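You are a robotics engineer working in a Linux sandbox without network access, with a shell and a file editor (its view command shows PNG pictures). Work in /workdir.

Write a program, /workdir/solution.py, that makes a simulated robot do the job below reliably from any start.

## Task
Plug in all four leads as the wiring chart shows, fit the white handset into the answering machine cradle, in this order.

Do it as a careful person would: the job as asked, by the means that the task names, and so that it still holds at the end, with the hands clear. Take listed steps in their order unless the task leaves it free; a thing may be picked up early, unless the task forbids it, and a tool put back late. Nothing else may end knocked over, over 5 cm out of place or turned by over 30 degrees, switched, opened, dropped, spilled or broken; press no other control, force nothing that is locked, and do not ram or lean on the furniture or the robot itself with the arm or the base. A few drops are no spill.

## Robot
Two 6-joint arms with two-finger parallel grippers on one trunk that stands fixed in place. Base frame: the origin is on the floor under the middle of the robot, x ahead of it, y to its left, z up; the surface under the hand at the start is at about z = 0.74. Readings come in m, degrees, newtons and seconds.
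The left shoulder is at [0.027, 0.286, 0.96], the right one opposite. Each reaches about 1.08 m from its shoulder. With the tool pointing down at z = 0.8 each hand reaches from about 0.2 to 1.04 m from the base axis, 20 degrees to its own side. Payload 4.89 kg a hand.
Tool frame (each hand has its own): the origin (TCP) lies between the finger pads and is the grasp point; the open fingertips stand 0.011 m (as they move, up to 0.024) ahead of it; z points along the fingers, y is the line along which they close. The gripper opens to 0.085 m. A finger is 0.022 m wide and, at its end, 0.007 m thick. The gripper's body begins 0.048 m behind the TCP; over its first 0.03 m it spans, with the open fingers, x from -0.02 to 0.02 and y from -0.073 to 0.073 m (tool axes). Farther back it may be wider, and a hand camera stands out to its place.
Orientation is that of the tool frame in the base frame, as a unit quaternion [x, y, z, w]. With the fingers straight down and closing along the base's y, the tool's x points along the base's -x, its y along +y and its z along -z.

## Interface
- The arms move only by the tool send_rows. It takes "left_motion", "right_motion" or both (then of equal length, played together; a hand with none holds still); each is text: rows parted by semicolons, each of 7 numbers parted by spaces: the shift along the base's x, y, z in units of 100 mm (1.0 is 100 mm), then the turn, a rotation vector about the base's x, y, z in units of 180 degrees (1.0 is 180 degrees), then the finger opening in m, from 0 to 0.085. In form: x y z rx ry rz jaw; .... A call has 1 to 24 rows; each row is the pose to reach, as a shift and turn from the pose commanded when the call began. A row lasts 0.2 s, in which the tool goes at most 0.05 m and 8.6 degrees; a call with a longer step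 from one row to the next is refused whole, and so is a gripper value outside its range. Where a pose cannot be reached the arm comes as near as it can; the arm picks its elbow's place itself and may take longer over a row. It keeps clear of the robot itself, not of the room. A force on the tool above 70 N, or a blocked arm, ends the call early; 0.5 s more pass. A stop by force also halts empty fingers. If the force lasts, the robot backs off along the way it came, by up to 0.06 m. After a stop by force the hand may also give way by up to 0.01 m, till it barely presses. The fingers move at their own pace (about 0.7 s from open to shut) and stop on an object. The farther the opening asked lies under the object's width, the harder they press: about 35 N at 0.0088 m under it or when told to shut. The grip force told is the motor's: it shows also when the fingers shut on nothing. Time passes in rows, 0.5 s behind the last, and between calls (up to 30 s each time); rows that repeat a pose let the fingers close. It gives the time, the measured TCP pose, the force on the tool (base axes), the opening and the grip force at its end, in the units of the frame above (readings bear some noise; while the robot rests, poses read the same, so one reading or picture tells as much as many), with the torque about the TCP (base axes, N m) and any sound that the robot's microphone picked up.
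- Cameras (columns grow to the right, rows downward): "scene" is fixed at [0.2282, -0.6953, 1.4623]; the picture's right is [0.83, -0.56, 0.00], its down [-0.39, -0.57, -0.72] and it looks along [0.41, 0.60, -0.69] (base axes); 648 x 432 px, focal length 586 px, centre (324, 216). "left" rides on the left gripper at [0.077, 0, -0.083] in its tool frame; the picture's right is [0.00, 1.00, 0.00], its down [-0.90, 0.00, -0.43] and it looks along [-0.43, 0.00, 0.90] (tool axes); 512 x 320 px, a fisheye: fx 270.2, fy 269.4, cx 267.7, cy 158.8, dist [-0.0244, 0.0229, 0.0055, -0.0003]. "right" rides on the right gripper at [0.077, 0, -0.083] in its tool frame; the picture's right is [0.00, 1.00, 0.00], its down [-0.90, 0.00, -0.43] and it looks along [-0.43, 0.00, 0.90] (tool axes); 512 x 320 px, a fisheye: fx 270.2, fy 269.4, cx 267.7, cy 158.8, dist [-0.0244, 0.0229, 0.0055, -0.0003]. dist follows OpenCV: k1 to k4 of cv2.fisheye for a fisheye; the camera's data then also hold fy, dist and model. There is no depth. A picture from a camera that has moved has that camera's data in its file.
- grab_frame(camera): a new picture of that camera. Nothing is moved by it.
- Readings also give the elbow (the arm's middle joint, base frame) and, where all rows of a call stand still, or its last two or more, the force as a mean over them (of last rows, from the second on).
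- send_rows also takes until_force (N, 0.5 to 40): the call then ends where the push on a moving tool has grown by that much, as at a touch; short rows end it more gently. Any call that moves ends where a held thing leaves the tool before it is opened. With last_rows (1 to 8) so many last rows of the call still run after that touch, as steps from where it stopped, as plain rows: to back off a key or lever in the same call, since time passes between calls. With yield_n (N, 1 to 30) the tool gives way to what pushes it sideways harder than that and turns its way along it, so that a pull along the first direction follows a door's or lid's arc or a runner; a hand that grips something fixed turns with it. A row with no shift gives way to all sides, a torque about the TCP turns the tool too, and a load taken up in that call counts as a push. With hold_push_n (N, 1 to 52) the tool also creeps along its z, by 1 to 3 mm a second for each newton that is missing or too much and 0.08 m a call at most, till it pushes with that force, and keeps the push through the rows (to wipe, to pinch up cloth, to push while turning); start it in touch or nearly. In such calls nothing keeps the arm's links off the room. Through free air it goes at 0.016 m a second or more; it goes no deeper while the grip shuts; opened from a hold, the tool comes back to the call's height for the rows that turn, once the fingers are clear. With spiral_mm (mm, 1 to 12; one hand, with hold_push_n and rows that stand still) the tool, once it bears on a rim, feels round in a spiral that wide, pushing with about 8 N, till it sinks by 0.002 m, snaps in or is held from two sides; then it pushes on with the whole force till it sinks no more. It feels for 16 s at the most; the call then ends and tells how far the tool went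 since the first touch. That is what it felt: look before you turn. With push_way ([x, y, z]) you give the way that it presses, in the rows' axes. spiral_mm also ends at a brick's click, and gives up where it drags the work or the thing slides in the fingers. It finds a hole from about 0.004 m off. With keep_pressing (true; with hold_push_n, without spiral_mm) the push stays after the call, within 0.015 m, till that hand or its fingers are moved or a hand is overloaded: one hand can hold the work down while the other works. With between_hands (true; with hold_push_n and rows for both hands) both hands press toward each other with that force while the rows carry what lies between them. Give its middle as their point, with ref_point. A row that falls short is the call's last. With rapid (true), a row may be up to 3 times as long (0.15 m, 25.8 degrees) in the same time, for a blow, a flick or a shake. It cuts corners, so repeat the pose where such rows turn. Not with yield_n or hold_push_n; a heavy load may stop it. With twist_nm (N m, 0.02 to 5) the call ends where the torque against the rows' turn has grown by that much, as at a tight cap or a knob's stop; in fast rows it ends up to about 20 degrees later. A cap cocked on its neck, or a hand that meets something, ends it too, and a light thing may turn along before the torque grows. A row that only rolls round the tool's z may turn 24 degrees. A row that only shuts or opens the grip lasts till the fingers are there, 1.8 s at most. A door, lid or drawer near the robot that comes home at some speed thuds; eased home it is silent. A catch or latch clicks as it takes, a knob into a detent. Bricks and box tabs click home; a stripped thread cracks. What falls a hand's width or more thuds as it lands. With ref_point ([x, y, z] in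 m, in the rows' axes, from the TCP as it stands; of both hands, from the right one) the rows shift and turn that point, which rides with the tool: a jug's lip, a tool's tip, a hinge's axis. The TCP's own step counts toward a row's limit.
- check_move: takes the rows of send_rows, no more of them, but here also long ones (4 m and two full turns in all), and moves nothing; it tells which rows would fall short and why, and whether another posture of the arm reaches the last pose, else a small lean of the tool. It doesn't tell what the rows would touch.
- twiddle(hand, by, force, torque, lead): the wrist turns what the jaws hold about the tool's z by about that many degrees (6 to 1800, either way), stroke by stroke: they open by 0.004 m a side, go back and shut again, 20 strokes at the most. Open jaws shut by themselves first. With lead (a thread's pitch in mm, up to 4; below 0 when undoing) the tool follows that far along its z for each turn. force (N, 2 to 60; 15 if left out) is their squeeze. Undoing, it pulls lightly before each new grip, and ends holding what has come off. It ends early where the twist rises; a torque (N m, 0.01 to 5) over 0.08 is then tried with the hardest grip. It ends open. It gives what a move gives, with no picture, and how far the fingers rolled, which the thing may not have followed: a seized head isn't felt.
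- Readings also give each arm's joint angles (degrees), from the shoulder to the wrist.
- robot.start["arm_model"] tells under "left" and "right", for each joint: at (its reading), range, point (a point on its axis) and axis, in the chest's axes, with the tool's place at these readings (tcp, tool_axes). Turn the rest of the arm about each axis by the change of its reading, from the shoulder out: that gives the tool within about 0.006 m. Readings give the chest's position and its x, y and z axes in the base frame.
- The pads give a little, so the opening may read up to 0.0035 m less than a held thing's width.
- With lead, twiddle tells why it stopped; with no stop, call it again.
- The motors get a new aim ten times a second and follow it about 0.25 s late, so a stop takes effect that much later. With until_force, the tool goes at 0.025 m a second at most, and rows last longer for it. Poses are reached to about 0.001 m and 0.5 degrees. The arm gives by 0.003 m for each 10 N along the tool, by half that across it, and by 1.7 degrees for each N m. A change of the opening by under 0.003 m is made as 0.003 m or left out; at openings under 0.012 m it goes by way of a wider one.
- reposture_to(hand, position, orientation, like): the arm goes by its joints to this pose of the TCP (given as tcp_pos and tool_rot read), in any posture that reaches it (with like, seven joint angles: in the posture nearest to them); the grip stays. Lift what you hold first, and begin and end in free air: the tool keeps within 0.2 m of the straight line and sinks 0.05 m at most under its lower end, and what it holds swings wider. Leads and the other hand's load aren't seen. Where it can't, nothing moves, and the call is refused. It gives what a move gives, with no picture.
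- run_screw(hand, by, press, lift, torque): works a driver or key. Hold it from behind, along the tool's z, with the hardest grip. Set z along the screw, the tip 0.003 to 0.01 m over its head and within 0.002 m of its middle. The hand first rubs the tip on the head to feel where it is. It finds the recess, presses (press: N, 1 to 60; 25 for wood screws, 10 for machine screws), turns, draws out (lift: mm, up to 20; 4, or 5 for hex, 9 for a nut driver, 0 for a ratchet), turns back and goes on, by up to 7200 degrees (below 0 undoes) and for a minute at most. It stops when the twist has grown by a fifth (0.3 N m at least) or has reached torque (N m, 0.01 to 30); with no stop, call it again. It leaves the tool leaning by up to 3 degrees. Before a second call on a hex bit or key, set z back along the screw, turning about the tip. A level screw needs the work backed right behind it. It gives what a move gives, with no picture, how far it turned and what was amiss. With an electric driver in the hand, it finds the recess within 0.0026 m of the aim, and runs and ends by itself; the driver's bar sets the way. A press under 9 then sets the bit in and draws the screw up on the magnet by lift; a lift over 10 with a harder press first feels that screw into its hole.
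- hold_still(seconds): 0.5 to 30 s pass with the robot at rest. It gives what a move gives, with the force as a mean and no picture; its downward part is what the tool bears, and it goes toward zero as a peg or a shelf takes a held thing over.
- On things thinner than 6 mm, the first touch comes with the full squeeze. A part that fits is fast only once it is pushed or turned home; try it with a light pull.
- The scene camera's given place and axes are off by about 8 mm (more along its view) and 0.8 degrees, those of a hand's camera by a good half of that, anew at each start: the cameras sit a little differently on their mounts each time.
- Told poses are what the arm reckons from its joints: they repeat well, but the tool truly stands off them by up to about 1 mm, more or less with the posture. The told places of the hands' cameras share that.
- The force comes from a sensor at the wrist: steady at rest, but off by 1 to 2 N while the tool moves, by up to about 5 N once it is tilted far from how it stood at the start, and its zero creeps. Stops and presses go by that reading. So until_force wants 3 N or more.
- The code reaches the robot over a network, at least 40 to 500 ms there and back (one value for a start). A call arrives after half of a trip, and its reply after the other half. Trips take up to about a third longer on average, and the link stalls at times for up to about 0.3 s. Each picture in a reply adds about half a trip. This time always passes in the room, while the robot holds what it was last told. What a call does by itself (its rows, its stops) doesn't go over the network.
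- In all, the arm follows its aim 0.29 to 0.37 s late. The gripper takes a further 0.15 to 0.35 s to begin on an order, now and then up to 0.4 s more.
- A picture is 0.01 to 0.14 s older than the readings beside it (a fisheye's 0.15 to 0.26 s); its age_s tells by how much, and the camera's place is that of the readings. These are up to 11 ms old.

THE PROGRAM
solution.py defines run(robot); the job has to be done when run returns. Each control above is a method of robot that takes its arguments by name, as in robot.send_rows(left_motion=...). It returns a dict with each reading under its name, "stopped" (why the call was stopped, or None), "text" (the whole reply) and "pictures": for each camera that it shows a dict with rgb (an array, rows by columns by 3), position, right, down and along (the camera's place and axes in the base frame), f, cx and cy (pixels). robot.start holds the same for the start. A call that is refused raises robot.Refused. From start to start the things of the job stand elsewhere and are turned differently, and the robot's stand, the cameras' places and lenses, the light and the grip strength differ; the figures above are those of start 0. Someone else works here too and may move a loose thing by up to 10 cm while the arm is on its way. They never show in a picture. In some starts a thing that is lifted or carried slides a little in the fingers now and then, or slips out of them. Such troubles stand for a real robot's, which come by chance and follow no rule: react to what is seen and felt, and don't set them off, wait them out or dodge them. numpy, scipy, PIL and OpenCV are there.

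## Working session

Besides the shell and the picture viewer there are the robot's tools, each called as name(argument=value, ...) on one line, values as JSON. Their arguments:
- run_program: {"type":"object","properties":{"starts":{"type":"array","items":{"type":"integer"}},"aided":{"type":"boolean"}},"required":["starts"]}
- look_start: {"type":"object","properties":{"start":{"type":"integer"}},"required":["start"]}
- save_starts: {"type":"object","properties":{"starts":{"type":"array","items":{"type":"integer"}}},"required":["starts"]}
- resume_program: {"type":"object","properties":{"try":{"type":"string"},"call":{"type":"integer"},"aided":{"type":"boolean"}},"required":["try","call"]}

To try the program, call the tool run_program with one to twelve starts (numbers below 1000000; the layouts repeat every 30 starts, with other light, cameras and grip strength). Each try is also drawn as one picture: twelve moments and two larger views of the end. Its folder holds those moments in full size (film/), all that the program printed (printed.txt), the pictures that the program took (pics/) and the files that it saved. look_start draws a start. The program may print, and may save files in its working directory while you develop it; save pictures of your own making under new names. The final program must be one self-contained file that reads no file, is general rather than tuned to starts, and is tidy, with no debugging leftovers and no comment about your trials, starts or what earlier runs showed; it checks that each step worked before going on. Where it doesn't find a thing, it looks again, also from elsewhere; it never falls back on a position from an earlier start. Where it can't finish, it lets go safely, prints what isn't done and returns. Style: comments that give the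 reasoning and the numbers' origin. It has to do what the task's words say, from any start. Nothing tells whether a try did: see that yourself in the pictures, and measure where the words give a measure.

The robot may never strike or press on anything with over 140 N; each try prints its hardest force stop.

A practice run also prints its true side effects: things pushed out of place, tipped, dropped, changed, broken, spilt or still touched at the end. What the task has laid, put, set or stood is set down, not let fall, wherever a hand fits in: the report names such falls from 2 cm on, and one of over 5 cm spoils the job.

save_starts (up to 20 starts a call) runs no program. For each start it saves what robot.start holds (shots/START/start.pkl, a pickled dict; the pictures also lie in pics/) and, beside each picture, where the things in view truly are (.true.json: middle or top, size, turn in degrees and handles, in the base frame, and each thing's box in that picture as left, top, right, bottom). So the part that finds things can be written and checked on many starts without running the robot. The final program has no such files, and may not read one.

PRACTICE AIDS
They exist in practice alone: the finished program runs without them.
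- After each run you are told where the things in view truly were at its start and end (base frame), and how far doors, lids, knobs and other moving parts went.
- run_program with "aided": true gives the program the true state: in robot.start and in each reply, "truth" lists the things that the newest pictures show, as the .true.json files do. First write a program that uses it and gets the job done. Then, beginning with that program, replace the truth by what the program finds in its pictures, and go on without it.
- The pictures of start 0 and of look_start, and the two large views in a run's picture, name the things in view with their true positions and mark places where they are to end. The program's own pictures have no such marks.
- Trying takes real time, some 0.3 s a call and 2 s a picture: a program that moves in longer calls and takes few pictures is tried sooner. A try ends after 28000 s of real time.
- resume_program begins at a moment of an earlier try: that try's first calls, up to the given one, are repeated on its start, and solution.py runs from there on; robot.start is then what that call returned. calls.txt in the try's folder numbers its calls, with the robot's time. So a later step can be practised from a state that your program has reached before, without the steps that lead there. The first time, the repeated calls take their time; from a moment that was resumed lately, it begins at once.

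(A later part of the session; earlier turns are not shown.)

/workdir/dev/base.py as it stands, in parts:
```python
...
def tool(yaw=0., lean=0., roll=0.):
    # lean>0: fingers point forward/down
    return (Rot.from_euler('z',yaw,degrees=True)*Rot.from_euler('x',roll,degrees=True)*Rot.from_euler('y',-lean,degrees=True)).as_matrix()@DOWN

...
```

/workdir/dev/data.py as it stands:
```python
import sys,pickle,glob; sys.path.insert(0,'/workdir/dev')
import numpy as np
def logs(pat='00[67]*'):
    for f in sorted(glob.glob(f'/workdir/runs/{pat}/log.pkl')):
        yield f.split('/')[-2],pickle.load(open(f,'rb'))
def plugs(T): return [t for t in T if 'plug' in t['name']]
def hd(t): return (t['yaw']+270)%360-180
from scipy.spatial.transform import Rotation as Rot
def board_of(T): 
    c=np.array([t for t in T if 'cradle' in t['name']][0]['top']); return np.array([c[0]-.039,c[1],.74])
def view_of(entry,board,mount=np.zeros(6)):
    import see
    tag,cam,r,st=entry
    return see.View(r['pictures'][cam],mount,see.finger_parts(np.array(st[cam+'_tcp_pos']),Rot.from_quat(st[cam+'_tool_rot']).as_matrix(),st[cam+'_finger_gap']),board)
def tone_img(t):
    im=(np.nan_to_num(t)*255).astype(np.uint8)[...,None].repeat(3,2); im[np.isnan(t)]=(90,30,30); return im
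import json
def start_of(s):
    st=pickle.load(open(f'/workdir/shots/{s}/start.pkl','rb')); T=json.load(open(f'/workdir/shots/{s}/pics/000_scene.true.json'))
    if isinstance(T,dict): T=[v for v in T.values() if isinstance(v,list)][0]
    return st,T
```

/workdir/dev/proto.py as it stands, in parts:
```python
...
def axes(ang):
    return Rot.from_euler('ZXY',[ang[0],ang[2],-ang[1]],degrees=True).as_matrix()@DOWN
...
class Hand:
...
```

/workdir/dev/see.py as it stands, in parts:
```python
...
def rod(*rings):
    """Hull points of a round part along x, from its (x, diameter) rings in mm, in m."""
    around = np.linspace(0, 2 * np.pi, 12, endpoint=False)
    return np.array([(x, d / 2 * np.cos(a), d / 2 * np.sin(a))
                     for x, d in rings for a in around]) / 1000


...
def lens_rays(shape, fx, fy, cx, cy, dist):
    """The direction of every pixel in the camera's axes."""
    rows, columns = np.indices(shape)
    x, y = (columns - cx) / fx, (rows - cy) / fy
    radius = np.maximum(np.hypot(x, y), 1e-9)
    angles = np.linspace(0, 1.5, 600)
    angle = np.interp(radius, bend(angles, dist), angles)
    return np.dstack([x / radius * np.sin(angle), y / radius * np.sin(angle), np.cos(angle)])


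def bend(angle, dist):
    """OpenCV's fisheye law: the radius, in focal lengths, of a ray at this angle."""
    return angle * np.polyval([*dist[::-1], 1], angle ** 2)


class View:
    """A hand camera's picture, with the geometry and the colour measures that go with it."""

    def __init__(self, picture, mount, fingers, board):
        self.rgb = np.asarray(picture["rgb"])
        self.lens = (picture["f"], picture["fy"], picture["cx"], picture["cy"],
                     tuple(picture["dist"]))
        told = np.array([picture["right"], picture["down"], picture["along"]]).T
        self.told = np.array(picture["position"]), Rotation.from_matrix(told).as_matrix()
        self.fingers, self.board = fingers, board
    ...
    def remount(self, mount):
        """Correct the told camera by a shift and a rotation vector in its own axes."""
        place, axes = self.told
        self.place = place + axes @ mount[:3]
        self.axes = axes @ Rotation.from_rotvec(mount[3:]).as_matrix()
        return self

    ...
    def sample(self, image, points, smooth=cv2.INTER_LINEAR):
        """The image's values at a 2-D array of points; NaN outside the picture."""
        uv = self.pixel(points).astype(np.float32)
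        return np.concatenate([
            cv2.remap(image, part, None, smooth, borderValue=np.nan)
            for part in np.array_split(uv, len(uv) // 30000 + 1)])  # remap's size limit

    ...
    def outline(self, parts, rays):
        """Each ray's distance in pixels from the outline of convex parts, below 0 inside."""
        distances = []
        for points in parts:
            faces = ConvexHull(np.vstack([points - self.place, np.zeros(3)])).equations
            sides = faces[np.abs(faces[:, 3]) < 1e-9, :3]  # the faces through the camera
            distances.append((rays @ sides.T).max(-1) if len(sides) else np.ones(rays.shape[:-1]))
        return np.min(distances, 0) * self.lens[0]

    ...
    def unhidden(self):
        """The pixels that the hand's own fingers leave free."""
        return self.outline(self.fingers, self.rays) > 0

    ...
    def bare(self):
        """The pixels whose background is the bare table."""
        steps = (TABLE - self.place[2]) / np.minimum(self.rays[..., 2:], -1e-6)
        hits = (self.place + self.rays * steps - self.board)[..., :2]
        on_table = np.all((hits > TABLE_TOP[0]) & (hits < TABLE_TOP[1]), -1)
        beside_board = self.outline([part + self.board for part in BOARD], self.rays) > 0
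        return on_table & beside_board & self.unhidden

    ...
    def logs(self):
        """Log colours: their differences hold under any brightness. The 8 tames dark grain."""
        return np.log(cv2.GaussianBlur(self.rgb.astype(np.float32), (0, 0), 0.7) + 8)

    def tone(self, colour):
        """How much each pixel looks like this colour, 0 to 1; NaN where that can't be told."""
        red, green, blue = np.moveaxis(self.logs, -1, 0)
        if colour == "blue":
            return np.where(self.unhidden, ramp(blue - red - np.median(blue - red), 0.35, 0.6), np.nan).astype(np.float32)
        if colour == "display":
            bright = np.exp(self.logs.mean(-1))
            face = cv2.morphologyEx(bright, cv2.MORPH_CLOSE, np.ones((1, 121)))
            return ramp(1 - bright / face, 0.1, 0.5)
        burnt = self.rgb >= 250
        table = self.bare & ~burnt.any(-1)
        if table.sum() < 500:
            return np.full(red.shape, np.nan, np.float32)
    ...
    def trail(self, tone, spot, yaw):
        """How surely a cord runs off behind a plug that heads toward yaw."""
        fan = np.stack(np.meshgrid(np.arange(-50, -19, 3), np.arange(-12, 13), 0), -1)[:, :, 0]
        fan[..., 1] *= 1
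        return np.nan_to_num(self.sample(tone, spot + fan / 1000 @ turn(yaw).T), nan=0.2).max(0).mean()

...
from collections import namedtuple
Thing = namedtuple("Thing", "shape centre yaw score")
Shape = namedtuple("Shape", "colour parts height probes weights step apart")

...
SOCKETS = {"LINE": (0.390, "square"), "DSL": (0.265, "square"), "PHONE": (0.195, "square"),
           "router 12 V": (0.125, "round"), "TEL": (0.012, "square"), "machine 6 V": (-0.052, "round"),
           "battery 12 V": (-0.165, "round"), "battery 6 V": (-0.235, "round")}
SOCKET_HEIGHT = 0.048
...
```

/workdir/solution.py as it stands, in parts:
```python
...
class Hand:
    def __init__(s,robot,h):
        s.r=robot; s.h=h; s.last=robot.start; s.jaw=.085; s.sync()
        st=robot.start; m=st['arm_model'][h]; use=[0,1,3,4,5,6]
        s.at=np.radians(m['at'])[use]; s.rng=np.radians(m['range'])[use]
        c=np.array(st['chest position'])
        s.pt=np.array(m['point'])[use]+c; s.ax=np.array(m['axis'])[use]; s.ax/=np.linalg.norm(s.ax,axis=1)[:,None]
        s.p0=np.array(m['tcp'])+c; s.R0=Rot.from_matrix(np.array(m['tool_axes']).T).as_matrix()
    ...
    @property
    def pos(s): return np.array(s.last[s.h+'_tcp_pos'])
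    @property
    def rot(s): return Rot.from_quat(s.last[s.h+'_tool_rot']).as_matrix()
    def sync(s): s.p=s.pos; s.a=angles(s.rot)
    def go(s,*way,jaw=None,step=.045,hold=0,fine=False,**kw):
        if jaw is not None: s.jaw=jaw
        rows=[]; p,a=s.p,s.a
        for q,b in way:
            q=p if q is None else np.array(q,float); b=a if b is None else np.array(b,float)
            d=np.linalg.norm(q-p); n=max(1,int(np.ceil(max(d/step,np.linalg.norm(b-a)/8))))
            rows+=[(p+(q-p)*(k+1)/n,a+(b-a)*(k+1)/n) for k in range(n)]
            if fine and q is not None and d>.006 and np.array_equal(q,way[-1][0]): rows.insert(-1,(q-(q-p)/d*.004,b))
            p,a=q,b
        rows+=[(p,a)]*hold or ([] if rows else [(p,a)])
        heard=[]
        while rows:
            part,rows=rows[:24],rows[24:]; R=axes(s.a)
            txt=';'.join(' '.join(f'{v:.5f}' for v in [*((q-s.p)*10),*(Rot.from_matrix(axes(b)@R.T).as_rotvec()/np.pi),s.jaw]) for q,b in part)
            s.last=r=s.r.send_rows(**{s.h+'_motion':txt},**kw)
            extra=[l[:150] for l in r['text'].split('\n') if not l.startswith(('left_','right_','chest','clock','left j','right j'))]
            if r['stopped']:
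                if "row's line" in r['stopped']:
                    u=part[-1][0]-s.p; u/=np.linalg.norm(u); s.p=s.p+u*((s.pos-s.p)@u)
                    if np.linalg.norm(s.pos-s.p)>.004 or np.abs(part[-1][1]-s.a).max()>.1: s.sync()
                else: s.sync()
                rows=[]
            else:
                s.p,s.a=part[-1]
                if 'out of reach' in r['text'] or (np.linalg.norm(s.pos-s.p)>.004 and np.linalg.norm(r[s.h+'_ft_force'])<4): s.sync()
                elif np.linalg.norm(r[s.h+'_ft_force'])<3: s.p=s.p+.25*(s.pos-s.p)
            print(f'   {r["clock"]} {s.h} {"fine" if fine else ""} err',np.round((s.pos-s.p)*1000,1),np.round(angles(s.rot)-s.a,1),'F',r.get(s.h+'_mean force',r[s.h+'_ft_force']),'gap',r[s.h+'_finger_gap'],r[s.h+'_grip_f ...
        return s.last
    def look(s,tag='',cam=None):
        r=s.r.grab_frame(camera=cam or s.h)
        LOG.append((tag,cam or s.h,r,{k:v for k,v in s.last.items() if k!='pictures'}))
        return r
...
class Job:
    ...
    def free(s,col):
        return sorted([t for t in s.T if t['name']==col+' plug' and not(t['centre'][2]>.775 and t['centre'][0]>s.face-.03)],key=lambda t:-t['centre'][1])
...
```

View /workdir/view/a.png

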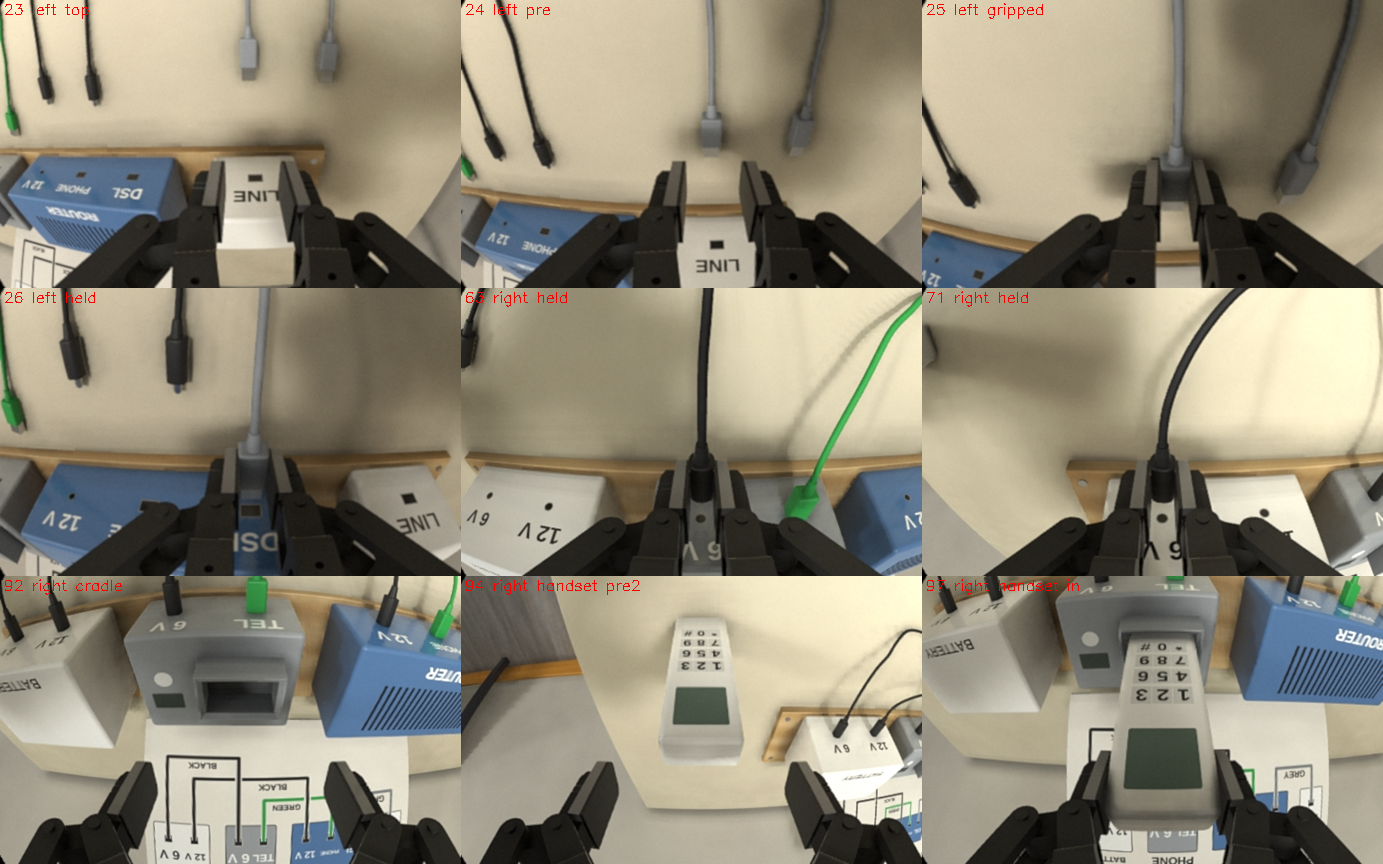

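```bash
cd /workdir; cat > /tmp/t2.py <<'E'
import sys; sys.path.insert(0,'/workdir/dev')
from data import *; import proto
class R: pass
for s in range(30):
    st,T=start_of(s); b=board_of(T); r=R(); r.start=st; h=proto.Hand(r,'right'); l=proto.Hand(r,'left')
    H=[t for t in T if 'handset' in t['name']][0]; c=np.array(H['centre'])
    def w(p,a): return np.linalg.norm(p-proto.axes(a)[:,2]*.24-[.027,-.286,.96])
    p=b+[.035,0,.27]; q=np.r_[c[:2]+[.055,0],1.0]; k=b+[-.065,-.46,.26]
    print(s,b[:2].round(3),(c-b)[:2].round(3),'cradle',round(w(p,(0,25,0)),2),round(h.bend(p,(0,25,0))),'top',round(w(q,(0,0,0)),2),round(h.bend(q,(0,0,0))),'park',round(w(k,(0,0,0)),2),round(h.bend(k,(0,0,0))),'line',round(l.bend(b+[-.03,.39,.16],(0,15,0))))
E
python /tmp/t2.py
```

```text
0 [ 0.797 -0.086] [-0.208 -0.381] cradle 0.78 66 top 0.7 96 park 0.8 78 line 93
1 [ 0.691 -0.05 ] [-0.211 -0.3  ] cradle 0.7 83 top 0.58 112 park 0.7 98 line 112
2 [ 0.62 -0.05] [-0.095 -0.336] cradle 0.64 94 top 0.63 106 park 0.64 109 line 124
3 [0.726 0.056] [-0.135 -0.267] cradle 0.77 62 top 0.68 90 park 0.7 93 line 107
4 [0.726 0.056] [-0.215 -0.351] cradle 0.77 62 top 0.61 106 park 0.7 93 line 107
5 [0.691 0.02 ] [-0.206 -0.288] cradle 0.72 74 top 0.58 109 park 0.68 99 line 113
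6 [ 0.726 -0.086] [-0.148 -0.384] cradle 0.72 80 top 0.69 98 park 0.74 91 line 105
7 [ 0.832 -0.051] [-0.061 -0.287] cradle 0.82 54 top 0.85 58 park 0.82 72 line 87
8 [ 0.761 -0.121] [-0.163 -0.297] cradle 0.74 77 top 0.7 95 park 0.78 83 line 98
9 [ 0.691 -0.121] [-0.163 -0.363] cradle 0.68 90 top 0.65 105 park 0.72 95 line 110
10 [0.761 0.02 ] [-0.085 -0.282] cradle 0.78 60 top 0.76 77 park 0.74 87 line 101
11 [0.761 0.091] [-0.079 -0.329] cradle 0.81 48 top 0.76 74 park 0.73 87 line 101
12 [ 0.655 -0.015] [-0.143 -0.34 ] cradle 0.68 85 top 0.61 108 park 0.66 104 line 119
13 [ 0.761 -0.05 ] [-0.063 -0.319] cradle 0.76 70 top 0.78 76 park 0.76 86 line 100
14 [0.761 0.02 ] [-0.137 -0.282] cradle 0.78 61 top 0.71 87 park 0.74 87 line 101
15 [0.761 0.091] [-0.081 -0.409] cradle 0.81 48 top 0.76 78 park 0.73 87 line 101
16 [ 0.832 -0.051] [-0.193 -0.291] cradle 0.82 54 top 0.73 86 park 0.82 72 line 87
17 [ 0.761 -0.05 ] [-0.165 -0.329] cradle 0.76 70 top 0.69 95 park 0.76 86 line 100
18 [ 0.761 -0.121] [-0.163 -0.311] cradle 0.74 77 top 0.7 95 park 0.78 83 line 98
19 [ 0.761 -0.121] [ 0.02  -0.371] cradle 0.74 77 top 0.88 55 park 0.78 83 line 98
20 [ 0.761 -0.05 ] [-0.055 -0.351] cradle 0.76 70 top 0.79 74 park 0.76 86 line 100
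21 [ 0.868 -0.015] [-0.037 -0.289] cradle 0.86 37 top 0.9 37 park 0.85 64 line 80
22 [0.691 0.02 ] [ 0.028 -0.408] cradle 0.72 74 top 0.8 71 park 0.68 99 line 113
23 [ 0.691 -0.05 ] [-0.095 -0.359] cradle 0.7 83 top 0.69 95 park 0.7 98 line 112
24 [ 0.903 -0.051] [-0.202 -0.275] cradle 0.88 30 top 0.78 74 park 0.89 54 line 72
25 [0.761 0.02 ] [-0.04  -0.252] cradle 0.78 60 top 0.8 65 park 0.74 87 line 101
26 [ 0.691 -0.05 ] [ 0.041 -0.363] cradle 0.7 83 top 0.82 69 park 0.7 98 line 112
27 [ 0.797 -0.156] [-0.074 -0.319] cradle 0.76 73 top 0.82 70 park 0.83 75 line 90
28 [0.797 0.056] [-0.045 -0.248] cradle 0.83 45 top 0.83 55 park 0.77 80 line 95
29 [ 0.797 -0.156] [-0.038 -0.064] cradle 0.76 73 top 0.84 55 park 0.83 74 line 90
```

```bash
cd /workdir; cat > dev/p1.py <<'E'
"""Plug in the four leads as the wiring chart shows, then fit the handset into its cradle.

The devices sit on one fixed board that stands square to the robot. Its eight sockets serve as a
calibration target: a few pictures give both the board's place and each hand camera's true mount.
Plugs and handset are then found by fitting their outlines to the pictures.

Lengths are in m and angles in degrees, unless a comment says otherwise. Places "from the board"
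start on the table, in the plane of the devices' front faces, level with the cradle's middle.
Sizes of things and colour limits are measured from the robot's own pictures and finger readings.
"""
from collections import namedtuple
from functools import cached_property, lru_cache
from itertools import product

import cv2
import numpy as np
from scipy.optimize import least_squares
from scipy.spatial import ConvexHull
from scipy.spatial.transform import Rotation


# ------------------------------------------------------------------------------------ geometry

def wrap(angle):
    return (angle + 180) % 360 - 180


def turn(yaw, pitch=0.0, roll=0.0):
    """Axes of a thing whose x heads toward yaw, with its nose pitched up."""
    return Rotation.from_euler("ZYX", [yaw, -pitch, roll], degrees=True).as_matrix()


def heading(yaw):
    return turn(yaw)[:, 0]


def box(x, y, z):
    """Every combination of these coordinates, given in mm, as points in m."""
    return np.array(list(product(x, y, z)), float) / 1000


def rod(*rings):
    """Hull points of a round part along x, from its (x, diameter) rings in mm, in m."""
    around = np.linspace(0, 2 * np.pi, 12, endpoint=False)
    return np.array([(x, d / 2 * np.cos(a), d / 2 * np.sin(a))
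                     for x, d in rings for a in around]) / 1000


def ramp(values, low, high):
    return np.clip((values - low) / (high - low), 0, 1)


# ---------------------------------------------------------------------- the things of the job

TABLE = 0.74
UP = np.array([0.0, 0.0, 1.0])

# From the board: the table top's corners, and what covers it (the devices, the chart's stand).
TABLE_TOP = np.array([[-0.298, -0.567], [0.40, 0.72]])
BOARD = [box((-2, 135), (-282, 442), (0, 112)), box((130, 420), (-140, 310), (0, 130))]
ROUTER_MIDDLE = np.array([0.058, 0.193, 0.051])
CRADLE_FLOOR = np.array([0.040, 0.0, 0.084])
CRADLE_DEPTH = 0.026

# Each socket's y from the board and its form; all lie at one height.
SOCKETS = {"LINE": (0.390, "square"), "DSL": (0.265, "square"),
           "PHONE": (0.195, "square"), "router 12 V": (0.125, "round"),
           "TEL": (0.012, "square"), "machine 6 V": (-0.052, "round"),
           "battery 12 V": (-0.165, "round"), "battery 6 V": (-0.235, "round")}
SOCKET_HEIGHT = 0.048

# The wiring chart: each lead's colour, its sockets from left to right, and the y from the board
# at which to begin looking for it. Of the black leads the left, longer one carries the 12 V.
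Lead = namedtuple("Lead", "colour sockets home")
GREY = Lead("grey", ("LINE", "DSL"), 0.36)
GREEN = Lead("green", ("PHONE", "TEL"), 0.04)
SIX_VOLT = Lead("black", ("machine 6 V", "battery 6 V"), -0.14)
TWELVE_VOLT = Lead("black", ("router 12 V", "battery 12 V"), 0.18)

# A shape has convex parts round its middle, which lies at a height over the table. A coarse
# search tries it on a grid (step) with weighted probe points, and keeps finds some way apart.
Shape = namedtuple("Shape", "colour parts height probes weights step apart")
Thing = namedtuple("Thing", "shape centre yaw score")


def plug_shape(colour, parts, height):
    """A plug pointing along x: its colour on body and cord, but not beside or ahead of them."""
    groups = [(box((-9, 0, 9), (-4, 0, 4), [0]), 0.7), (box((-18, -23, -30), [0], [0]), 0.3),
              (box((-8, 0, 8), (-14, 14), [0]), -0.5), (box([-23], (-9, 9), [0]), -0.3),
              (box([34], [0], [0]), -0.15)]
    weights = np.concatenate([np.full(len(points), sum_ / len(points)) for points, sum_ in groups])
    probes = np.vstack([points for points, _ in groups])
    return Shape(colour, parts, height, probes, weights, 0.002, 0.018)


def block_shape(colour, size, height, step=0.005, apart=0.03):
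    """A block of this size in mm, probed about every 35 mm just inside its faces."""
    probes = box(*[np.linspace(-0.42 * s, 0.42 * s, 2 + round(s / 35)) for s in size])
    return Shape(colour, [box(*[(-s / 2, s / 2) for s in size])], height,
                 probes, np.full(len(probes), 1 / len(probes)), step, apart)


RELIEF, BODY = rod((-25, 6), (-13, 8)), box((-13, 13), (-7.5, 7.5), (-6, 6))
PLUGS = {"grey": plug_shape("grey", [BODY, RELIEF, box((13, 19), (-5.8, 5.8), (-4, 4))], 0.006),
         "green": plug_shape("green", [BODY, RELIEF], 0.006),
         "black": plug_shape("black", [rod((-13, 13), (13, 13)), RELIEF], 0.0065)}
ROUTER = block_shape("blue", (110, 210, 78), ROUTER_MIDDLE[2], step=0.01, apart=0.08)

# The handset standing (its keypad faces -x, its display is near the top) or lying along x.
STANDING = block_shape("white", (28, 48, 148), 0.074)
FLAT = block_shape("white", (148, 48, 28), 0.014)
ON_EDGE = block_shape("white", (148, 28, 48), 0.024)
FRONT = box([-14], range(-20, 21), range(-52, 66)).reshape(41, -1, 3)
DISPLAY = box([-14], range(-10, 11, 2), range(38, 54, 2)).reshape(11, -1, 3)


def socket_place(board, name):
    return board + [0, SOCKETS[name][0], SOCKET_HEIGHT]


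def width(shape):
    """What the fingers span when they take a thing from its sides."""
    return np.ptp(shape.parts[0][:, 1])


# -------------------------------------------------------------------------------------- seeing

def bend(angle, dist):
    """OpenCV's fisheye law: the radius, in focal lengths, of a ray at this angle (radians)."""
    return angle * np.polyval([*dist[::-1], 1], angle ** 2)


@lru_cache
def lens_rays(shape, fx, fy, cx, cy, dist):
    """The direction of every pixel in the camera's axes."""
    rows, columns = np.indices(shape)
    x, y = (columns - cx) / fx, (rows - cy) / fy
    radius = np.maximum(np.hypot(x, y), 1e-9)
    angles = np.linspace(0, 1.5, 600)
    angle = np.interp(radius, bend(angles, dist), angles)
    return np.dstack([x / radius * np.sin(angle), y / radius * np.sin(angle), np.cos(angle)])


class View:
    """A hand camera's picture, with the geometry and the colour measures that go with it."""

    def __init__(self, picture, mount, fingers, board):
        self.rgb = np.asarray(picture["rgb"])
        self.lens = (picture["f"], picture["fy"], picture["cx"], picture["cy"],
                     tuple(picture["dist"]))
        told = np.array([picture["right"], picture["down"], picture["along"]]).T
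        self.told = np.array(picture["position"]), Rotation.from_matrix(told).as_matrix()
        self.fingers, self.board = fingers, board
        self.remount(mount)

    def remount(self, mount):
        """Correct the told camera by a shift and a rotation vector in its own axes."""
        place, axes = self.told
        self.place = place + axes @ mount[:3]
        self.axes = axes @ Rotation.from_rotvec(mount[3:]).as_matrix()
        return self

    def pixel(self, points):
        fx, fy, cx, cy, dist = self.lens
        q = (points - self.place) @ self.axes
        off = np.maximum(np.hypot(q[..., 0], q[..., 1]), 1e-9)
        scale = bend(np.arctan2(off, q[..., 2]), dist) / off
        return np.stack([fx * q[..., 0] * scale + cx, fy * q[..., 1] * scale + cy], -1)

    def sample(self, image, points, smooth=cv2.INTER_LINEAR):
        """The image's values at a 2-D array of points; NaN outside the picture."""
        uv = self.pixel(points).astype(np.float32)
        batches = np.array_split(uv, len(uv) // 30000 + 1)  # remap takes 32766 rows at most
        return np.concatenate([cv2.remap(image, batch, None, smooth, borderValue=np.nan)
                               for batch in batches])

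    def outline(self, parts, rays):
        """Each ray's distance in pixels from the outline of convex parts, below 0 inside."""
        distances = []
        for points in parts:
            faces = ConvexHull(np.vstack([points - self.place, np.zeros(3)])).equations
            sides = faces[np.abs(faces[:, 3]) < 1e-9, :3]  # the faces through the camera
            distances.append((rays @ sides.T).max(-1) if len(sides) else np.ones(rays.shape[:-1]))
        return np.min(distances, 0) * self.lens[0]

    @cached_property
    def rays(self):
        return lens_rays(self.rgb.shape[:2], *self.lens) @ self.axes.T

    @cached_property
    def unhidden(self):
        """The pixels that the hand's own fingers leave free."""
        return self.outline(self.fingers, self.rays) > 0

    @cached_property
    def bare(self):
        """The pixels whose background is the bare table."""
        steps = (TABLE - self.place[2]) / np.minimum(self.rays[..., 2:], -1e-6)
        hits = (self.place + self.rays * steps - self.board)[..., :2]
        on_table = np.all((hits > TABLE_TOP[0]) & (hits < TABLE_TOP[1]), -1)
        beside_board = self.outline([part + self.board for part in BOARD], self.rays) > 0
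        return on_table & beside_board & self.unhidden

    @cached_property
    def logs(self):
        """Log colours: their differences hold under any brightness. The 8 tames dark grain."""
        return np.log(cv2.GaussianBlur(self.rgb.astype(np.float32), (0, 0), 0.7) + 8)

    @cached_property
    def brightness(self):
        return self.logs.mean(-1)

    def tone(self, colour):
        """How much each pixel looks like this colour, 0 to 1; NaN where that can't be told.

        Colours count from the beige table's own, which takes out the cast of light and camera.
        """
        red, green, blue = np.moveaxis(self.logs, -1, 0)
        valid = self.unhidden if colour == "blue" else self.bare
        burnt = self.rgb >= 250
        table = valid & ~burnt.any(-1)
        if table.sum() < 500:
            return np.full(red.shape, np.nan, np.float32)
        over_red = blue - red - np.median((blue - red)[table])
        over_green = blue - green - np.median((blue - green)[table])
        greenness = ramp(over_red / 2 - over_green, 0.15, 0.45)
        # A closing wider than a plug gives the brightness of the table round it, shadows and all.
        darkness = cv2.morphologyEx(cv2.blur(self.brightness, (9, 9)), cv2.MORPH_CLOSE,
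                                    np.ones((45, 45))) - self.brightness
        if colour == "blue":
            tone = ramp(over_red, 0.35, 0.6)
        elif colour == "green":
            tone = greenness
        elif colour == "black":  # a shadow is dark too, but keeps the table's colour
            tone = (ramp(darkness + 2 * np.minimum(over_red, 0.1), 0.35, 0.85)
                    * ramp(darkness, 0.3, 0.5) * (1 - greenness))
        elif colour == "grey":  # bluer than the table, and not as dark as black
            tone = (ramp(np.minimum(over_red, 1.2 * over_green), 0.04, 0.14)
                    * ramp(darkness, 0.75, 0.5) * ~burnt[..., 1])
        else:  # white is barely bluer than the table; the ramp lets the greenish display in
            paleness = np.minimum(over_red, 1.2 * over_green + ramp(over_red, 0.12, 0.2))
            tone = ramp(cv2.GaussianBlur(paleness, (0, 0), 1), 0.015, 0.07)
            tone = np.where(burnt[..., 1], np.where(self.rgb[..., 2] > 235, 1, 0.3), tone)
        return np.where(valid, tone, np.nan).astype(np.float32)

    def fit(self, tone, thing):
        """Slide and turn a thing on the table till its outline follows the tone.

        Its score is the tone inside the outline less the tone just outside, NaN if it is hidden.
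        """
        def moved(x):  # x: shifts in mm, a turn, and the pixels by which blur swells the outline
            return thing._replace(centre=thing.centre + np.r_[x[:2] / 1000, 0],
                                  yaw=wrap(thing.yaw + x[2]))

        def parts(x):
            shape, centre, yaw, _ = moved(x)
            return [centre + part @ turn(yaw).T for part in shape.parts]

        def surroundings(x):
            uv = self.pixel(np.vstack(parts(x)))
            left, top = np.maximum(uv.min(0) - 25, 0).astype(int)
            right, bottom = np.maximum(uv.max(0) + 26, 0).astype(int)
            rays = self.rays[top:bottom, left:right].reshape(-1, 3)
            return rays, tone[top:bottom, left:right].ravel(), self.outline(parts(x), rays)

        def misfit(x, rays, seen, reach):
            drawn = 0.5 - 0.5 * np.tanh((self.outline(parts(x), rays) - x[3]) * 4 / reach)
            return np.r_[drawn - seen, 0.01 * x, 0.3 * x[3]]

        x = np.zeros(4)
        # First a wide, soft edge that pulls from afar, then a sharp one (reaches in pixels).
        for reach in (8, 4) if thing.shape.colour in PLUGS else (14, 8, 4):
            rays, seen, distance = surroundings(x)
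            near = (np.abs(distance) < reach) & ~np.isnan(seen)
            if near.sum() < 60:
                return thing._replace(score=np.nan)
            x = least_squares(misfit, x, args=(rays[near], seen[near], reach), loss="soft_l1",
                              f_scale=0.3, x_scale=3, ftol=1e-3, max_nfev=15).x
        _, seen, distance = surroundings(x)
        inside, outside = seen[distance < -1], seen[(distance > 2) & (distance < 6)]
        if np.isfinite(inside).sum() <= inside.size / 2 or np.isnan(outside).all():
            return thing._replace(score=np.nan)
        return moved(x)._replace(score=np.nanmean(inside) - np.nanmean(outside))

    def trail(self, tone, spot, yaw):
        """How surely a cord runs off behind a plug that heads toward yaw."""
        fan = box(range(-50, -19, 3), range(-12, 13), [0]).reshape(11, -1, 3)
        return np.nan_to_num(self.sample(tone, spot + fan @ turn(yaw).T), nan=0.2).max(1).mean()

    def find(self, shape, low, high, most):
        """Up to most things of a shape with their middle between two corners, the best first."""
        tone = self.tone(shape.colour)
        xs, ys = [np.arange(low[k], high[k], shape.step) for k in (0, 1)]
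        spots = np.stack(np.meshgrid(xs, ys, TABLE + shape.height), -1).reshape(-1, 1, 3)
        spots = spots[self.sample(cv2.dilate(np.nan_to_num(tone), None), spots)[:, 0] > 0.5]
        if not len(spots):
            return []
        plug = shape.colour in PLUGS
        yaws = np.arange(-180, 180, 15) if plug else np.arange(-90, 90, 10)
        votes = np.array([
            np.nan_to_num(self.sample(tone, spots + shape.probes @ turn(yaw).T), nan=0.3)
            @ shape.weights for yaw in yaws])
        fitted = []
        while len(fitted) < most and votes.max() > 0.4:
            k, i = np.unravel_index(votes.argmax(), votes.shape)
            spot, yaw = spots[i, 0], yaws[k]
            votes[:, np.linalg.norm(spots[:, 0] - spot, axis=1) < shape.apart] = 0
            if plug and self.trail(tone, spot, yaw + 180) > self.trail(tone, spot, yaw):
                yaw += 180
            fitted.append(self.fit(tone, Thing(shape, spot, yaw, 0)))
        return distinct([thing for thing in fitted if thing.score > 0])

    def socket(self, board, name, reach, rim=0.004):
        """Where an empty socket shows in the plane of the faces, within reach of its place."""
        step = 0.00025
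        centre, square = socket_place(board, name), SOCKETS[name][1] == "square"
        half = np.array([0.0065, 0.0046] if square else [0.0033, 0.0033])  # of the dark opening

        def patch(margin):
            ny, nz = np.round((half + margin) / step)
            return step * np.stack(np.meshgrid(0, np.arange(-ny, ny + 1), np.arange(-nz, nz + 1),
                                               indexing="ij"), -1)[0]

        offsets = np.abs(patch(rim)[..., 1:])
        edge = (offsets - half).max(-1) if square else np.linalg.norm(offsets, axis=-1) - half[0]
        face = self.sample(self.rgb.max(2).astype(np.float32), centre + patch(rim + reach),
                           cv2.INTER_CUBIC)
        if np.isnan(face).any():
            return None
        match = cv2.matchTemplate(face, np.tanh(edge / 0.0007).astype(np.float32),
                                  cv2.TM_CCOEFF_NORMED)
        best = np.array(np.unravel_index(match.argmax(), match.shape))
        if match.max() < 0.85 or not np.all((best > 0) & (best < len(match) - 1)):
            return None
        return centre + np.r_[0, (best - len(match) // 2) * step]

    def seam(self, point):
        """The column, near this point's, about which the shut fingers are most symmetric."""
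        u, v = self.pixel(point)

        def lopsidedness(column):
            strip = cv2.getRectSubPix(self.brightness, (37, 17), (column, v + 6))
            return np.abs(strip - strip[:, ::-1]).mean()

        return min(u + np.arange(-20, 20, 0.1), key=lopsidedness)

    def shows_display(self, centre, axes):
        """Whether a handset in this pose has its dark display where it should be."""
        display, front = [self.sample(self.brightness, centre + points @ axes.T)
                          for points in (DISPLAY, FRONT)]
        return np.percentile(front[np.isfinite(front)], 70) - np.median(display) > 0.4

    def front_pattern(self, centre, axes, blur):
        """Keys and display of a handset in this pose, freed of shading, as a unit vector."""
        front = self.sample(self.brightness, centre + FRONT @ axes.T)
        front = np.nan_to_num(front, nan=np.median(self.brightness))
        pattern = cv2.GaussianBlur(front, (0, 0), blur) - cv2.GaussianBlur(front, (0, 0), 10)
        return pattern.ravel() / (np.linalg.norm(pattern) + 1e-9)

    def follow_front(self, reference, centre, axes):
        """The handset's true pose near this one, and how well its front then matches (1 at best).

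        reference is an earlier view with the handset's pose in it.
        """
        pivot = np.array([0, 0, 0.046])  # about where the finger pads hold it

        def pose(x):  # x: shifts in mm, then yaw, pitch and roll
            turned = axes @ turn(*x[3:])
            return centre + axes @ (pivot + x[:3] / 1000) - turned @ pivot, turned

        def misfit(x, blur):
            return self.front_pattern(*pose(x), blur) - wanted[blur]

        def slopes(x, blur):
            return np.array([misfit(x + step, blur) - misfit(x - step, blur)
                             for step in np.eye(6) / 4]).T * 2

        wanted = {blur: reference[0].front_pattern(*reference[1:], blur) for blur in (3, 1)}
        # Between flat pads a thing can only slide along them and pitch.
        slides = [np.array([dx, 0, dz, 0, pitch, 0], float) for dx, dz, pitch
                  in product(range(-12, 13, 4), range(-32, 5, 4), range(-16, 17, 4))]
        x = min(slides, key=lambda x: np.linalg.norm(misfit(x, 3)))
        for blur in wanted:
            x = least_squares(misfit, x, slopes, args=(blur,), max_nfev=20).x
        return *pose(x), self.front_pattern(*pose(x), 1) @ wanted[1]


def distinct(things):
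    """The things, best first, without second finds of the same one."""
    kept = []
    for thing in sorted(things, key=lambda thing: -thing.score):
        if all(np.linalg.norm(thing.centre - other.centre) > 0.012 for other in kept):
            kept.append(thing)
    return kept


def adjust(views, seam_point, board):
    """The camera's mount and the board's place that best explain the sockets in these views.

    The last view shows the shut fingers: their seam ties the camera sideways to the tool.
    Returns None where too few sockets agree.
    """
    seam_column = views[-1].seam(seam_point)

    def errors(x, sights):  # each over its spread: pixels, the mount's tolerances, table height
        return np.concatenate(
            [(view.remount(x[:6]).pixel(socket_place(x[6:], name)) - pixel) / 0.3
             for view, name, pixel in sights]
            + [[(views[-1].remount(x[:6]).pixel(seam_point)[0] - seam_column) / 0.1],
               x[:6] / [0.004, 0.004, 0.008, 0.008, 0.008, 0.008], [(x[8] - TABLE) / 0.001]])

    x = np.r_[np.zeros(6), board]
    for reach in (0.025, 0.008, 0.003):
        sights = [(view, name, view.pixel(seen)) for view in views for name in SOCKETS
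                  if (seen := view.remount(x[:6]).socket(x[6:], name, reach)) is not None]
        fit = least_squares(errors, x, args=(sights,), loss="soft_l1", x_scale=0.001)
        x = fit.x
    if len(sights) < 12 or np.median(np.abs(fit.fun)) > 1:
        return None
    return x[:6], x[6:]

E
cat > dev/p2.py <<'E'

# -------------------------------------------------------------------------------------- moving

DOWN = np.diag([-1.0, 1.0, -1.0])
OPEN = 0.085
TRAVEL = 0.93  # TCP height at which the fingertips clear the standing handset (0.888) by 2 cm


def tool_axes(yaw, lean, roll):
    """At no angles the fingers point down, the camera behind them; lean tips them forward."""
    return Rotation.from_euler("ZXY", [yaw, roll, -lean], degrees=True).as_matrix() @ DOWN


class Hand:
    """One arm with its gripper and camera. A pose is x, y, z, yaw, lean, roll of the TCP."""

    def __init__(self, robot, side):
        self.robot, self.side, self.reply = robot, side, robot.start
        self.leftward = 1 if side == "left" else -1
        self.aim, self.jaw = self.pose, OPEN  # what was last commanded
        # Each hand keeps its own place of the board, which takes up that arm's own error.
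        self.mount, self.board = np.zeros(6), None

    def reading(self, name):
        return np.array(self.reply[f"{self.side}_{name}"])

    @property
    def place(self):
        return self.reading("tcp_pos")

    @property
    def axes(self):
        return Rotation.from_quat(self.reading("tool_rot")).as_matrix()

    @property
    def pose(self):
        yaw, roll, pitch = Rotation.from_matrix(self.axes @ DOWN).as_euler("ZXY", degrees=True)
        return np.r_[self.place, yaw, -pitch, roll]

    @property
    def holding(self):
        """Shut, and on something thicker than a cord (4 mm)."""
        return self.jaw == 0 and self.reading("finger_gap") > 0.008

    def stretch(self, pose):
        """From the shoulder to the wrist, which lies 0.24 m behind the TCP."""
        wrist = np.array(pose[:3]) - 0.24 * tool_axes(*pose[3:])[:, 2]
        return np.linalg.norm(wrist - [0.027, 0.286 * self.leftward, 0.96])

    def go(self, *way, jaw=None, step=0.045, rest=0, **limits):
        """Run through poses, or places, and rest for some rows. False if that was cut short."""
        self.jaw = self.jaw if jaw is None else jaw
        rows, last = [], self.aim
        for point in way:
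            goal = np.r_[point, last[len(point):]]
            # Rows stay a tenth under their limits of 0.05 m and 8.6 degrees.
            count = max(np.linalg.norm(goal[:3] - last[:3]) / step,
                        np.linalg.norm(goal[3:] - last[3:]) / 7.5)
            rows += list(np.linspace(last, goal, int(count) + 2)[1:])
            last = goal
        rows += [last] * rest
        return all(self.send(rows[k:k + 24], limits) for k in range(0, len(rows), 24))

    def send(self, rows, limits):
        back = tool_axes(*self.aim[3:]).T
        numbers = [np.r_[(row[:3] - self.aim[:3]) * 10,
                         Rotation.from_matrix(tool_axes(*row[3:]) @ back).as_rotvec() / np.pi,
                         self.jaw] for row in rows]
        motion = "; ".join(" ".join(f"{value:.5f}" for value in row) for row in numbers)
        self.reply = self.robot.send_rows(**{f"{self.side}_motion": motion}, **limits)
        cut_short = bool(self.reply["stopped"]) or "out of reach" in self.reply["text"]
        # Rows count from the commanded pose, which isn't told. A stop leaves it where the tool
        # got to along the way; else readings scatter round it by 0.5 mm and are only averaged in.
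        error = self.pose - rows[-1]
        if cut_short:
            trust = np.ptp([self.aim, *rows], axis=0) > 1e-6
        else:
            trust = 0.25 * (np.linalg.norm(self.reading("ft_force")) < 3)
        astray = np.abs(error) > [0.002, 0.002, 0.002, 1.5, 1.5, 1.5]
        self.aim = rows[-1] + error * np.where(astray, 1, trust)
        return not cut_short

    def shift(self, offset, **options):
        return self.go(self.aim[:3] + offset, **options)

    def travel(self, pose, jaw=OPEN):
        """Take the empty hand to a pose, over the top of everything, and let it settle."""
        x, y, z = self.aim[:3]
        over = [*pose[:2], max(pose[2], TRAVEL), *pose[3:]]
        self.go([x, y, max(z, TRAVEL)], over, pose, jaw=jaw, rest=1)

    def sink(self, height):
        """Feel down to a height; 4 N lies just over the sensor's error. True at a touch."""
        return not self.go([*self.aim[:2], height], step=0.004, until_force=4)

    def squeeze(self):
        self.go(jaw=0, rest=2)
        return self.holding

    def look(self):
        # Boxes in mm round each finger and the linkage; the tips advance as they shut.
        gap = self.reading("finger_gap")
        inner, tip = gap * 500 - 2, 27 - 13 * (gap / OPEN) ** 2
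        parts = [box((-13, 13), (side * inner, side * (inner + 19)), (-30, tip))
                 for side in (1, -1)] + [box((-24, 24), (-85, 85), (-80, -24))]
        picture = self.robot.grab_frame(camera=self.side)["pictures"][self.side]
        return View(picture, self.mount, [self.place + part @ self.axes.T for part in parts],
                    self.board)


# ------------------------------------------------------------------------------------- the job

# Plugs are held with the hand leaning, so that its body stays clear of the devices, and 8 mm
# behind their middle, so that the fingers stop short of the face when the plug is home.
LEAN = 15
BEHIND = 0.008
PLUG_JAW = 0.024  # 4.5 mm to spare on each side, yet narrow enough to miss a cord alongside
TIP_HEIGHT = 0.026  # of the TCP over the table when fingers so set touch it
MOST_YAW = 120  # the last joint ends at 175 degrees and the arm's own bearing takes up to 50

# Where the handset waits, from the board: beyond the reach of the cords and the hand at work.
PARKING = np.array([-0.12, -0.46, 0.0])

# twist: the hand's yaw less the plug's; height: the TCP's over the plug's middle;
# true: whether the plug sits well enough in the fingers to hit a socket.
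Grip = namedtuple("Grip", "plug twist height true")


class Unfinished(Exception):
    """The job can't go on."""


class Job:
    def __init__(self, robot):
        self.left, self.right = Hand(robot, "left"), Hand(robot, "right")
        self.hand = None  # the one at work; the other waits beside the table
        self.board = None
        self.plugged = set()
        self.handset_place = None
        self.cradled = False

    def work(self):
        self.find_board()
        self.calibrate(self.right, -0.10)
        self.handset_place = self.board + [-0.11, -0.33, 0]
        self.ready_handset(clear_of=-0.40)
        for _ in range(4):
            self.wire_up()  # a handset that got away may have struck a plug, so check each time
            handset = self.ready_handset(clear_of=-0.33)
            self.cradled = handset is not None and self.cradle(handset)
            if self.cradled:
                return

    def left_undone(self):
        return ([f"no plug is home in {name}" for name in SOCKETS if name not in self.plugged]
                + ["the handset is not in its cradle"] * (not self.cradled))

    def use(self, hand):
        if hand is not self.hand:
            self.retire(self.right if hand is self.left else self.left)
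            self.hand = hand
        return hand

    def retire(self, hand):
        """Out of the other arm's way; a hand that still holds something first sets it down."""
        if hand.holding:
            hand.sink(TABLE)
            hand.go(jaw=min(hand.reading("finger_gap") + 0.015, OPEN), rest=2)
        hand.go([*hand.aim[:2], max(hand.aim[2], 1.0)], [0.33, 0.48 * hand.leftward, 1.1, 0, 0, 0])

    def nearest_hand(self, *poses):
        """Use the arm that has to stretch less; it takes 5 cm to be worth a change of arms."""
        return self.use(min(self.left, self.right, key=lambda hand: (
            max(hand.stretch(pose) for pose in poses) - 0.05 * (hand is self.hand))))

    # The board

    def find_board(self):
        """Find the blue router from high up, then the sockets from near by."""
        hand = self.use(self.left)
        for x, y in (0.62, 0.2), (0.52, 0.1), (0.72, 0.3), (0.65, -0.05), (0.55, 0.4):
            hand.travel([x, y, 1.08, 0, 30, 0])
            for router in hand.look().find(ROUTER, (0.45, -0.4), (1.15, 0.7), 1):
                if router.score > 0.5:
                    self.board = router.centre - ROUTER_MIDDLE
                    self.calibrate(hand, 0.24)
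                    return
        raise Unfinished("the router is nowhere to be seen")

    def calibrate(self, hand, y):
        """See the sockets round y from poses that differ in distance and in all three angles."""
        self.use(hand)
        views = []
        for back in 0, 0.03, -0.03:
            for dx, dy, z, *angles in ((-0.20, 0.03, 0.95, 0, 35, 15),
                                       (-0.10, 0.10, TRAVEL, -35, 20, 0),
                                       (-0.13, 0, TRAVEL, 0, 20, 0),
                                       (-0.10, -0.10, TRAVEL, 35, 20, 0),
                                       (-0.04, 0, TRAVEL, 0, 8, 0),
                                       (-0.08, -0.03, 1.0, 0, 10, -15)):
                hand.travel([*(self.board[:2] + [dx - back, y + dy]), z, *angles])
                views.append(hand.look())
            hand.squeeze()
            views.append(hand.look())
            # The seam is taken on the fingers' near side, 11 mm from the TCP.
            found = adjust(views, hand.place + hand.axes @ [0.011, 0, 0], self.board)
            if found is not None:
                hand.mount, hand.board = found
                self.board = hand.board
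                return
        raise Unfinished("the sockets can't be made out")

    def empty_sockets(self, names):
        """Those of the named sockets that show their opening; one look covers half the board."""
        empty = set()
        for y in 0.26, -0.11:
            half = [name for name in names if abs(SOCKETS[name][0] - y) < 0.15]
            if half:
                pose = [*(self.board[:2] + [-0.12, y]), 0.95, 0, 15, 0]
                hand = self.nearest_hand(pose)
                hand.travel(pose)
                view = hand.look()
                empty |= {name for name in half if view.socket(hand.board, name, 0.003) is not None}
        return empty

    # The leads

    def wire_up(self):
        """The 12 V lead only just spans its sockets, across two other cords, so it goes last."""
        for _ in range(3):
            self.connect(GREY)
            if not self.plugged & {*GREEN.sockets, *TWELVE_VOLT.sockets}:
                self.make_room_for_green()
            for lead in GREEN, SIX_VOLT, TWELVE_VOLT:
                self.connect(lead)
            self.plugged -= self.empty_sockets(self.plugged)
            if len(self.plugged) == len(SOCKETS):
                return

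    def make_room_for_green(self):
        """The 12 V lead lies before PHONE: draw its right plug back, lest green pins it down."""
        for _ in range(3):
            plugs = self.loose_plugs(TWELVE_VOLT, 2)
            if len(plugs) < 2 or min(plug.centre[0] for plug in plugs) < self.board[0] - 0.2:
                return
            spot = [-0.225, max(0.19, plugs[1].centre[1] - self.board[1]), -20]
            grip = self.grasp_plug(plugs[1], self.board + [*spot[:2], 0])
            if grip and self.lay_plug(grip, spot):
                return

    def connect(self, lead):
        """Plug in whichever ends of a lead are out."""
        for _ in range(6):
            sockets = [name for name in lead.sockets if name not in self.plugged]
            if not sockets:
                return
            plugs = self.loose_plugs(lead, len(sockets))
            if len(plugs) < len(sockets):
                # A plug that isn't on the table may hang half way in its socket.
                empty = self.empty_sockets(sockets)
                if hanging := [name for name in sockets if name not in empty]:
                    self.press_home(lead, hanging[0])
                    continue
            if not plugs:
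                return
            self.plug_in(*self.next_end(lead, plugs, sockets))

    def next_end(self, lead, plugs, sockets):
        """Which plug goes to which socket next, and by way of which (x, y, yaw) from the board."""
        if lead is TWELVE_VOLT and lead.sockets[1] in sockets:
            # Drawn along the table's near edge, the cord trails clear of the other cords and
            # leaves its second plug in the open.
            plug = min(plugs, key=lambda plug: plug.centre[:2].sum())
            via = [(-0.24, y, -45) for y in (0.1, -0.22) if plug.centre[1] > self.board[1] + y + 0.08]
            return plug, lead.sockets[1], via
        if len(sockets) == 1:
            return plugs[0], sockets[0], []
        # First the end that moves away from the other, so that its cord doesn't bury that one.
        left, right = [socket_place(self.board, name)[1] for name in sockets]
        first = 0 if left - plugs[-1].centre[1] > plugs[0].centre[1] - right else -1
        return plugs[first], sockets[first], []

    def loose_plugs(self, lead, count):
        """Up to count plugs of a lead that lie on the table, from left to right."""
        def own(plugs):
            plugs = sorted(plugs, key=lambda plug: -plug.centre[1])
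            if lead is SIX_VOLT:  # the 12 V lead has been drawn off to the left of y = 0.12
                return [plug for plug in plugs if plug.centre[1] < self.board[1] + 0.12][-count:]
            return plugs[:count]

        seen = []
        # From 0.15 m before the board the camera sees the strip in front of it clear of the
        # fingers, and well enough to 0.25 m on each side. From nearer it sees behind cords.
        for x, dy in (-0.15, 0), (-0.15, -0.2), (-0.15, 0.2), (-0.06, 0.08), (-0.06, -0.08):
            y = lead.home + dy
            pose = [*(self.board[:2] + [x, y]), 1.0, 0, 0, 0]
            hand = self.nearest_hand(pose)
            hand.travel(pose)
            seen = distinct(seen + hand.look().find(
                PLUGS[lead.colour], self.board + [-0.30, y - 0.25, 0],
                self.board + [-0.022, y + 0.25, 0], 6))
            # A plug in the open scores over 0.75; bends and crossings of cords stay under 0.7.
            plugs = own(plug for plug in seen if plug.score > 0.72)
            if len(plugs) == count:
                return plugs
        # One with a cord across it scores less; the close look before the grasp will tell.
        for least in np.arange(0.68, 0.5, -0.02):
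            if len(plugs) < count:
                plugs = own(plug for plug in seen if plug.score > least)
        return plugs

    def grasp_yaw(self, plug):
        """The hand's yaw for a plug, and the whole half turns by which that differs from its own."""
        # Below the devices' tops the hand reaches 58 mm sideways and its camera 120 mm back.
        yaws = np.radians(np.arange(MOST_YAW + 1))
        ahead = np.maximum(0.058 * np.sin(yaws) + 0.008, 0.03 * np.sin(yaws) - 0.12 * np.cos(yaws))
        most = max(np.sum(ahead < self.board[0] - plug.centre[0]) - 1, 0)
        twist = min(0, -180, 180, key=lambda twist: max(abs(plug.yaw + twist) - most, 0))
        return np.clip(plug.yaw + twist, -most, most), twist

    def look_again(self, plug, within):
        """The plug as the hand sees it now, or None if it isn't there."""
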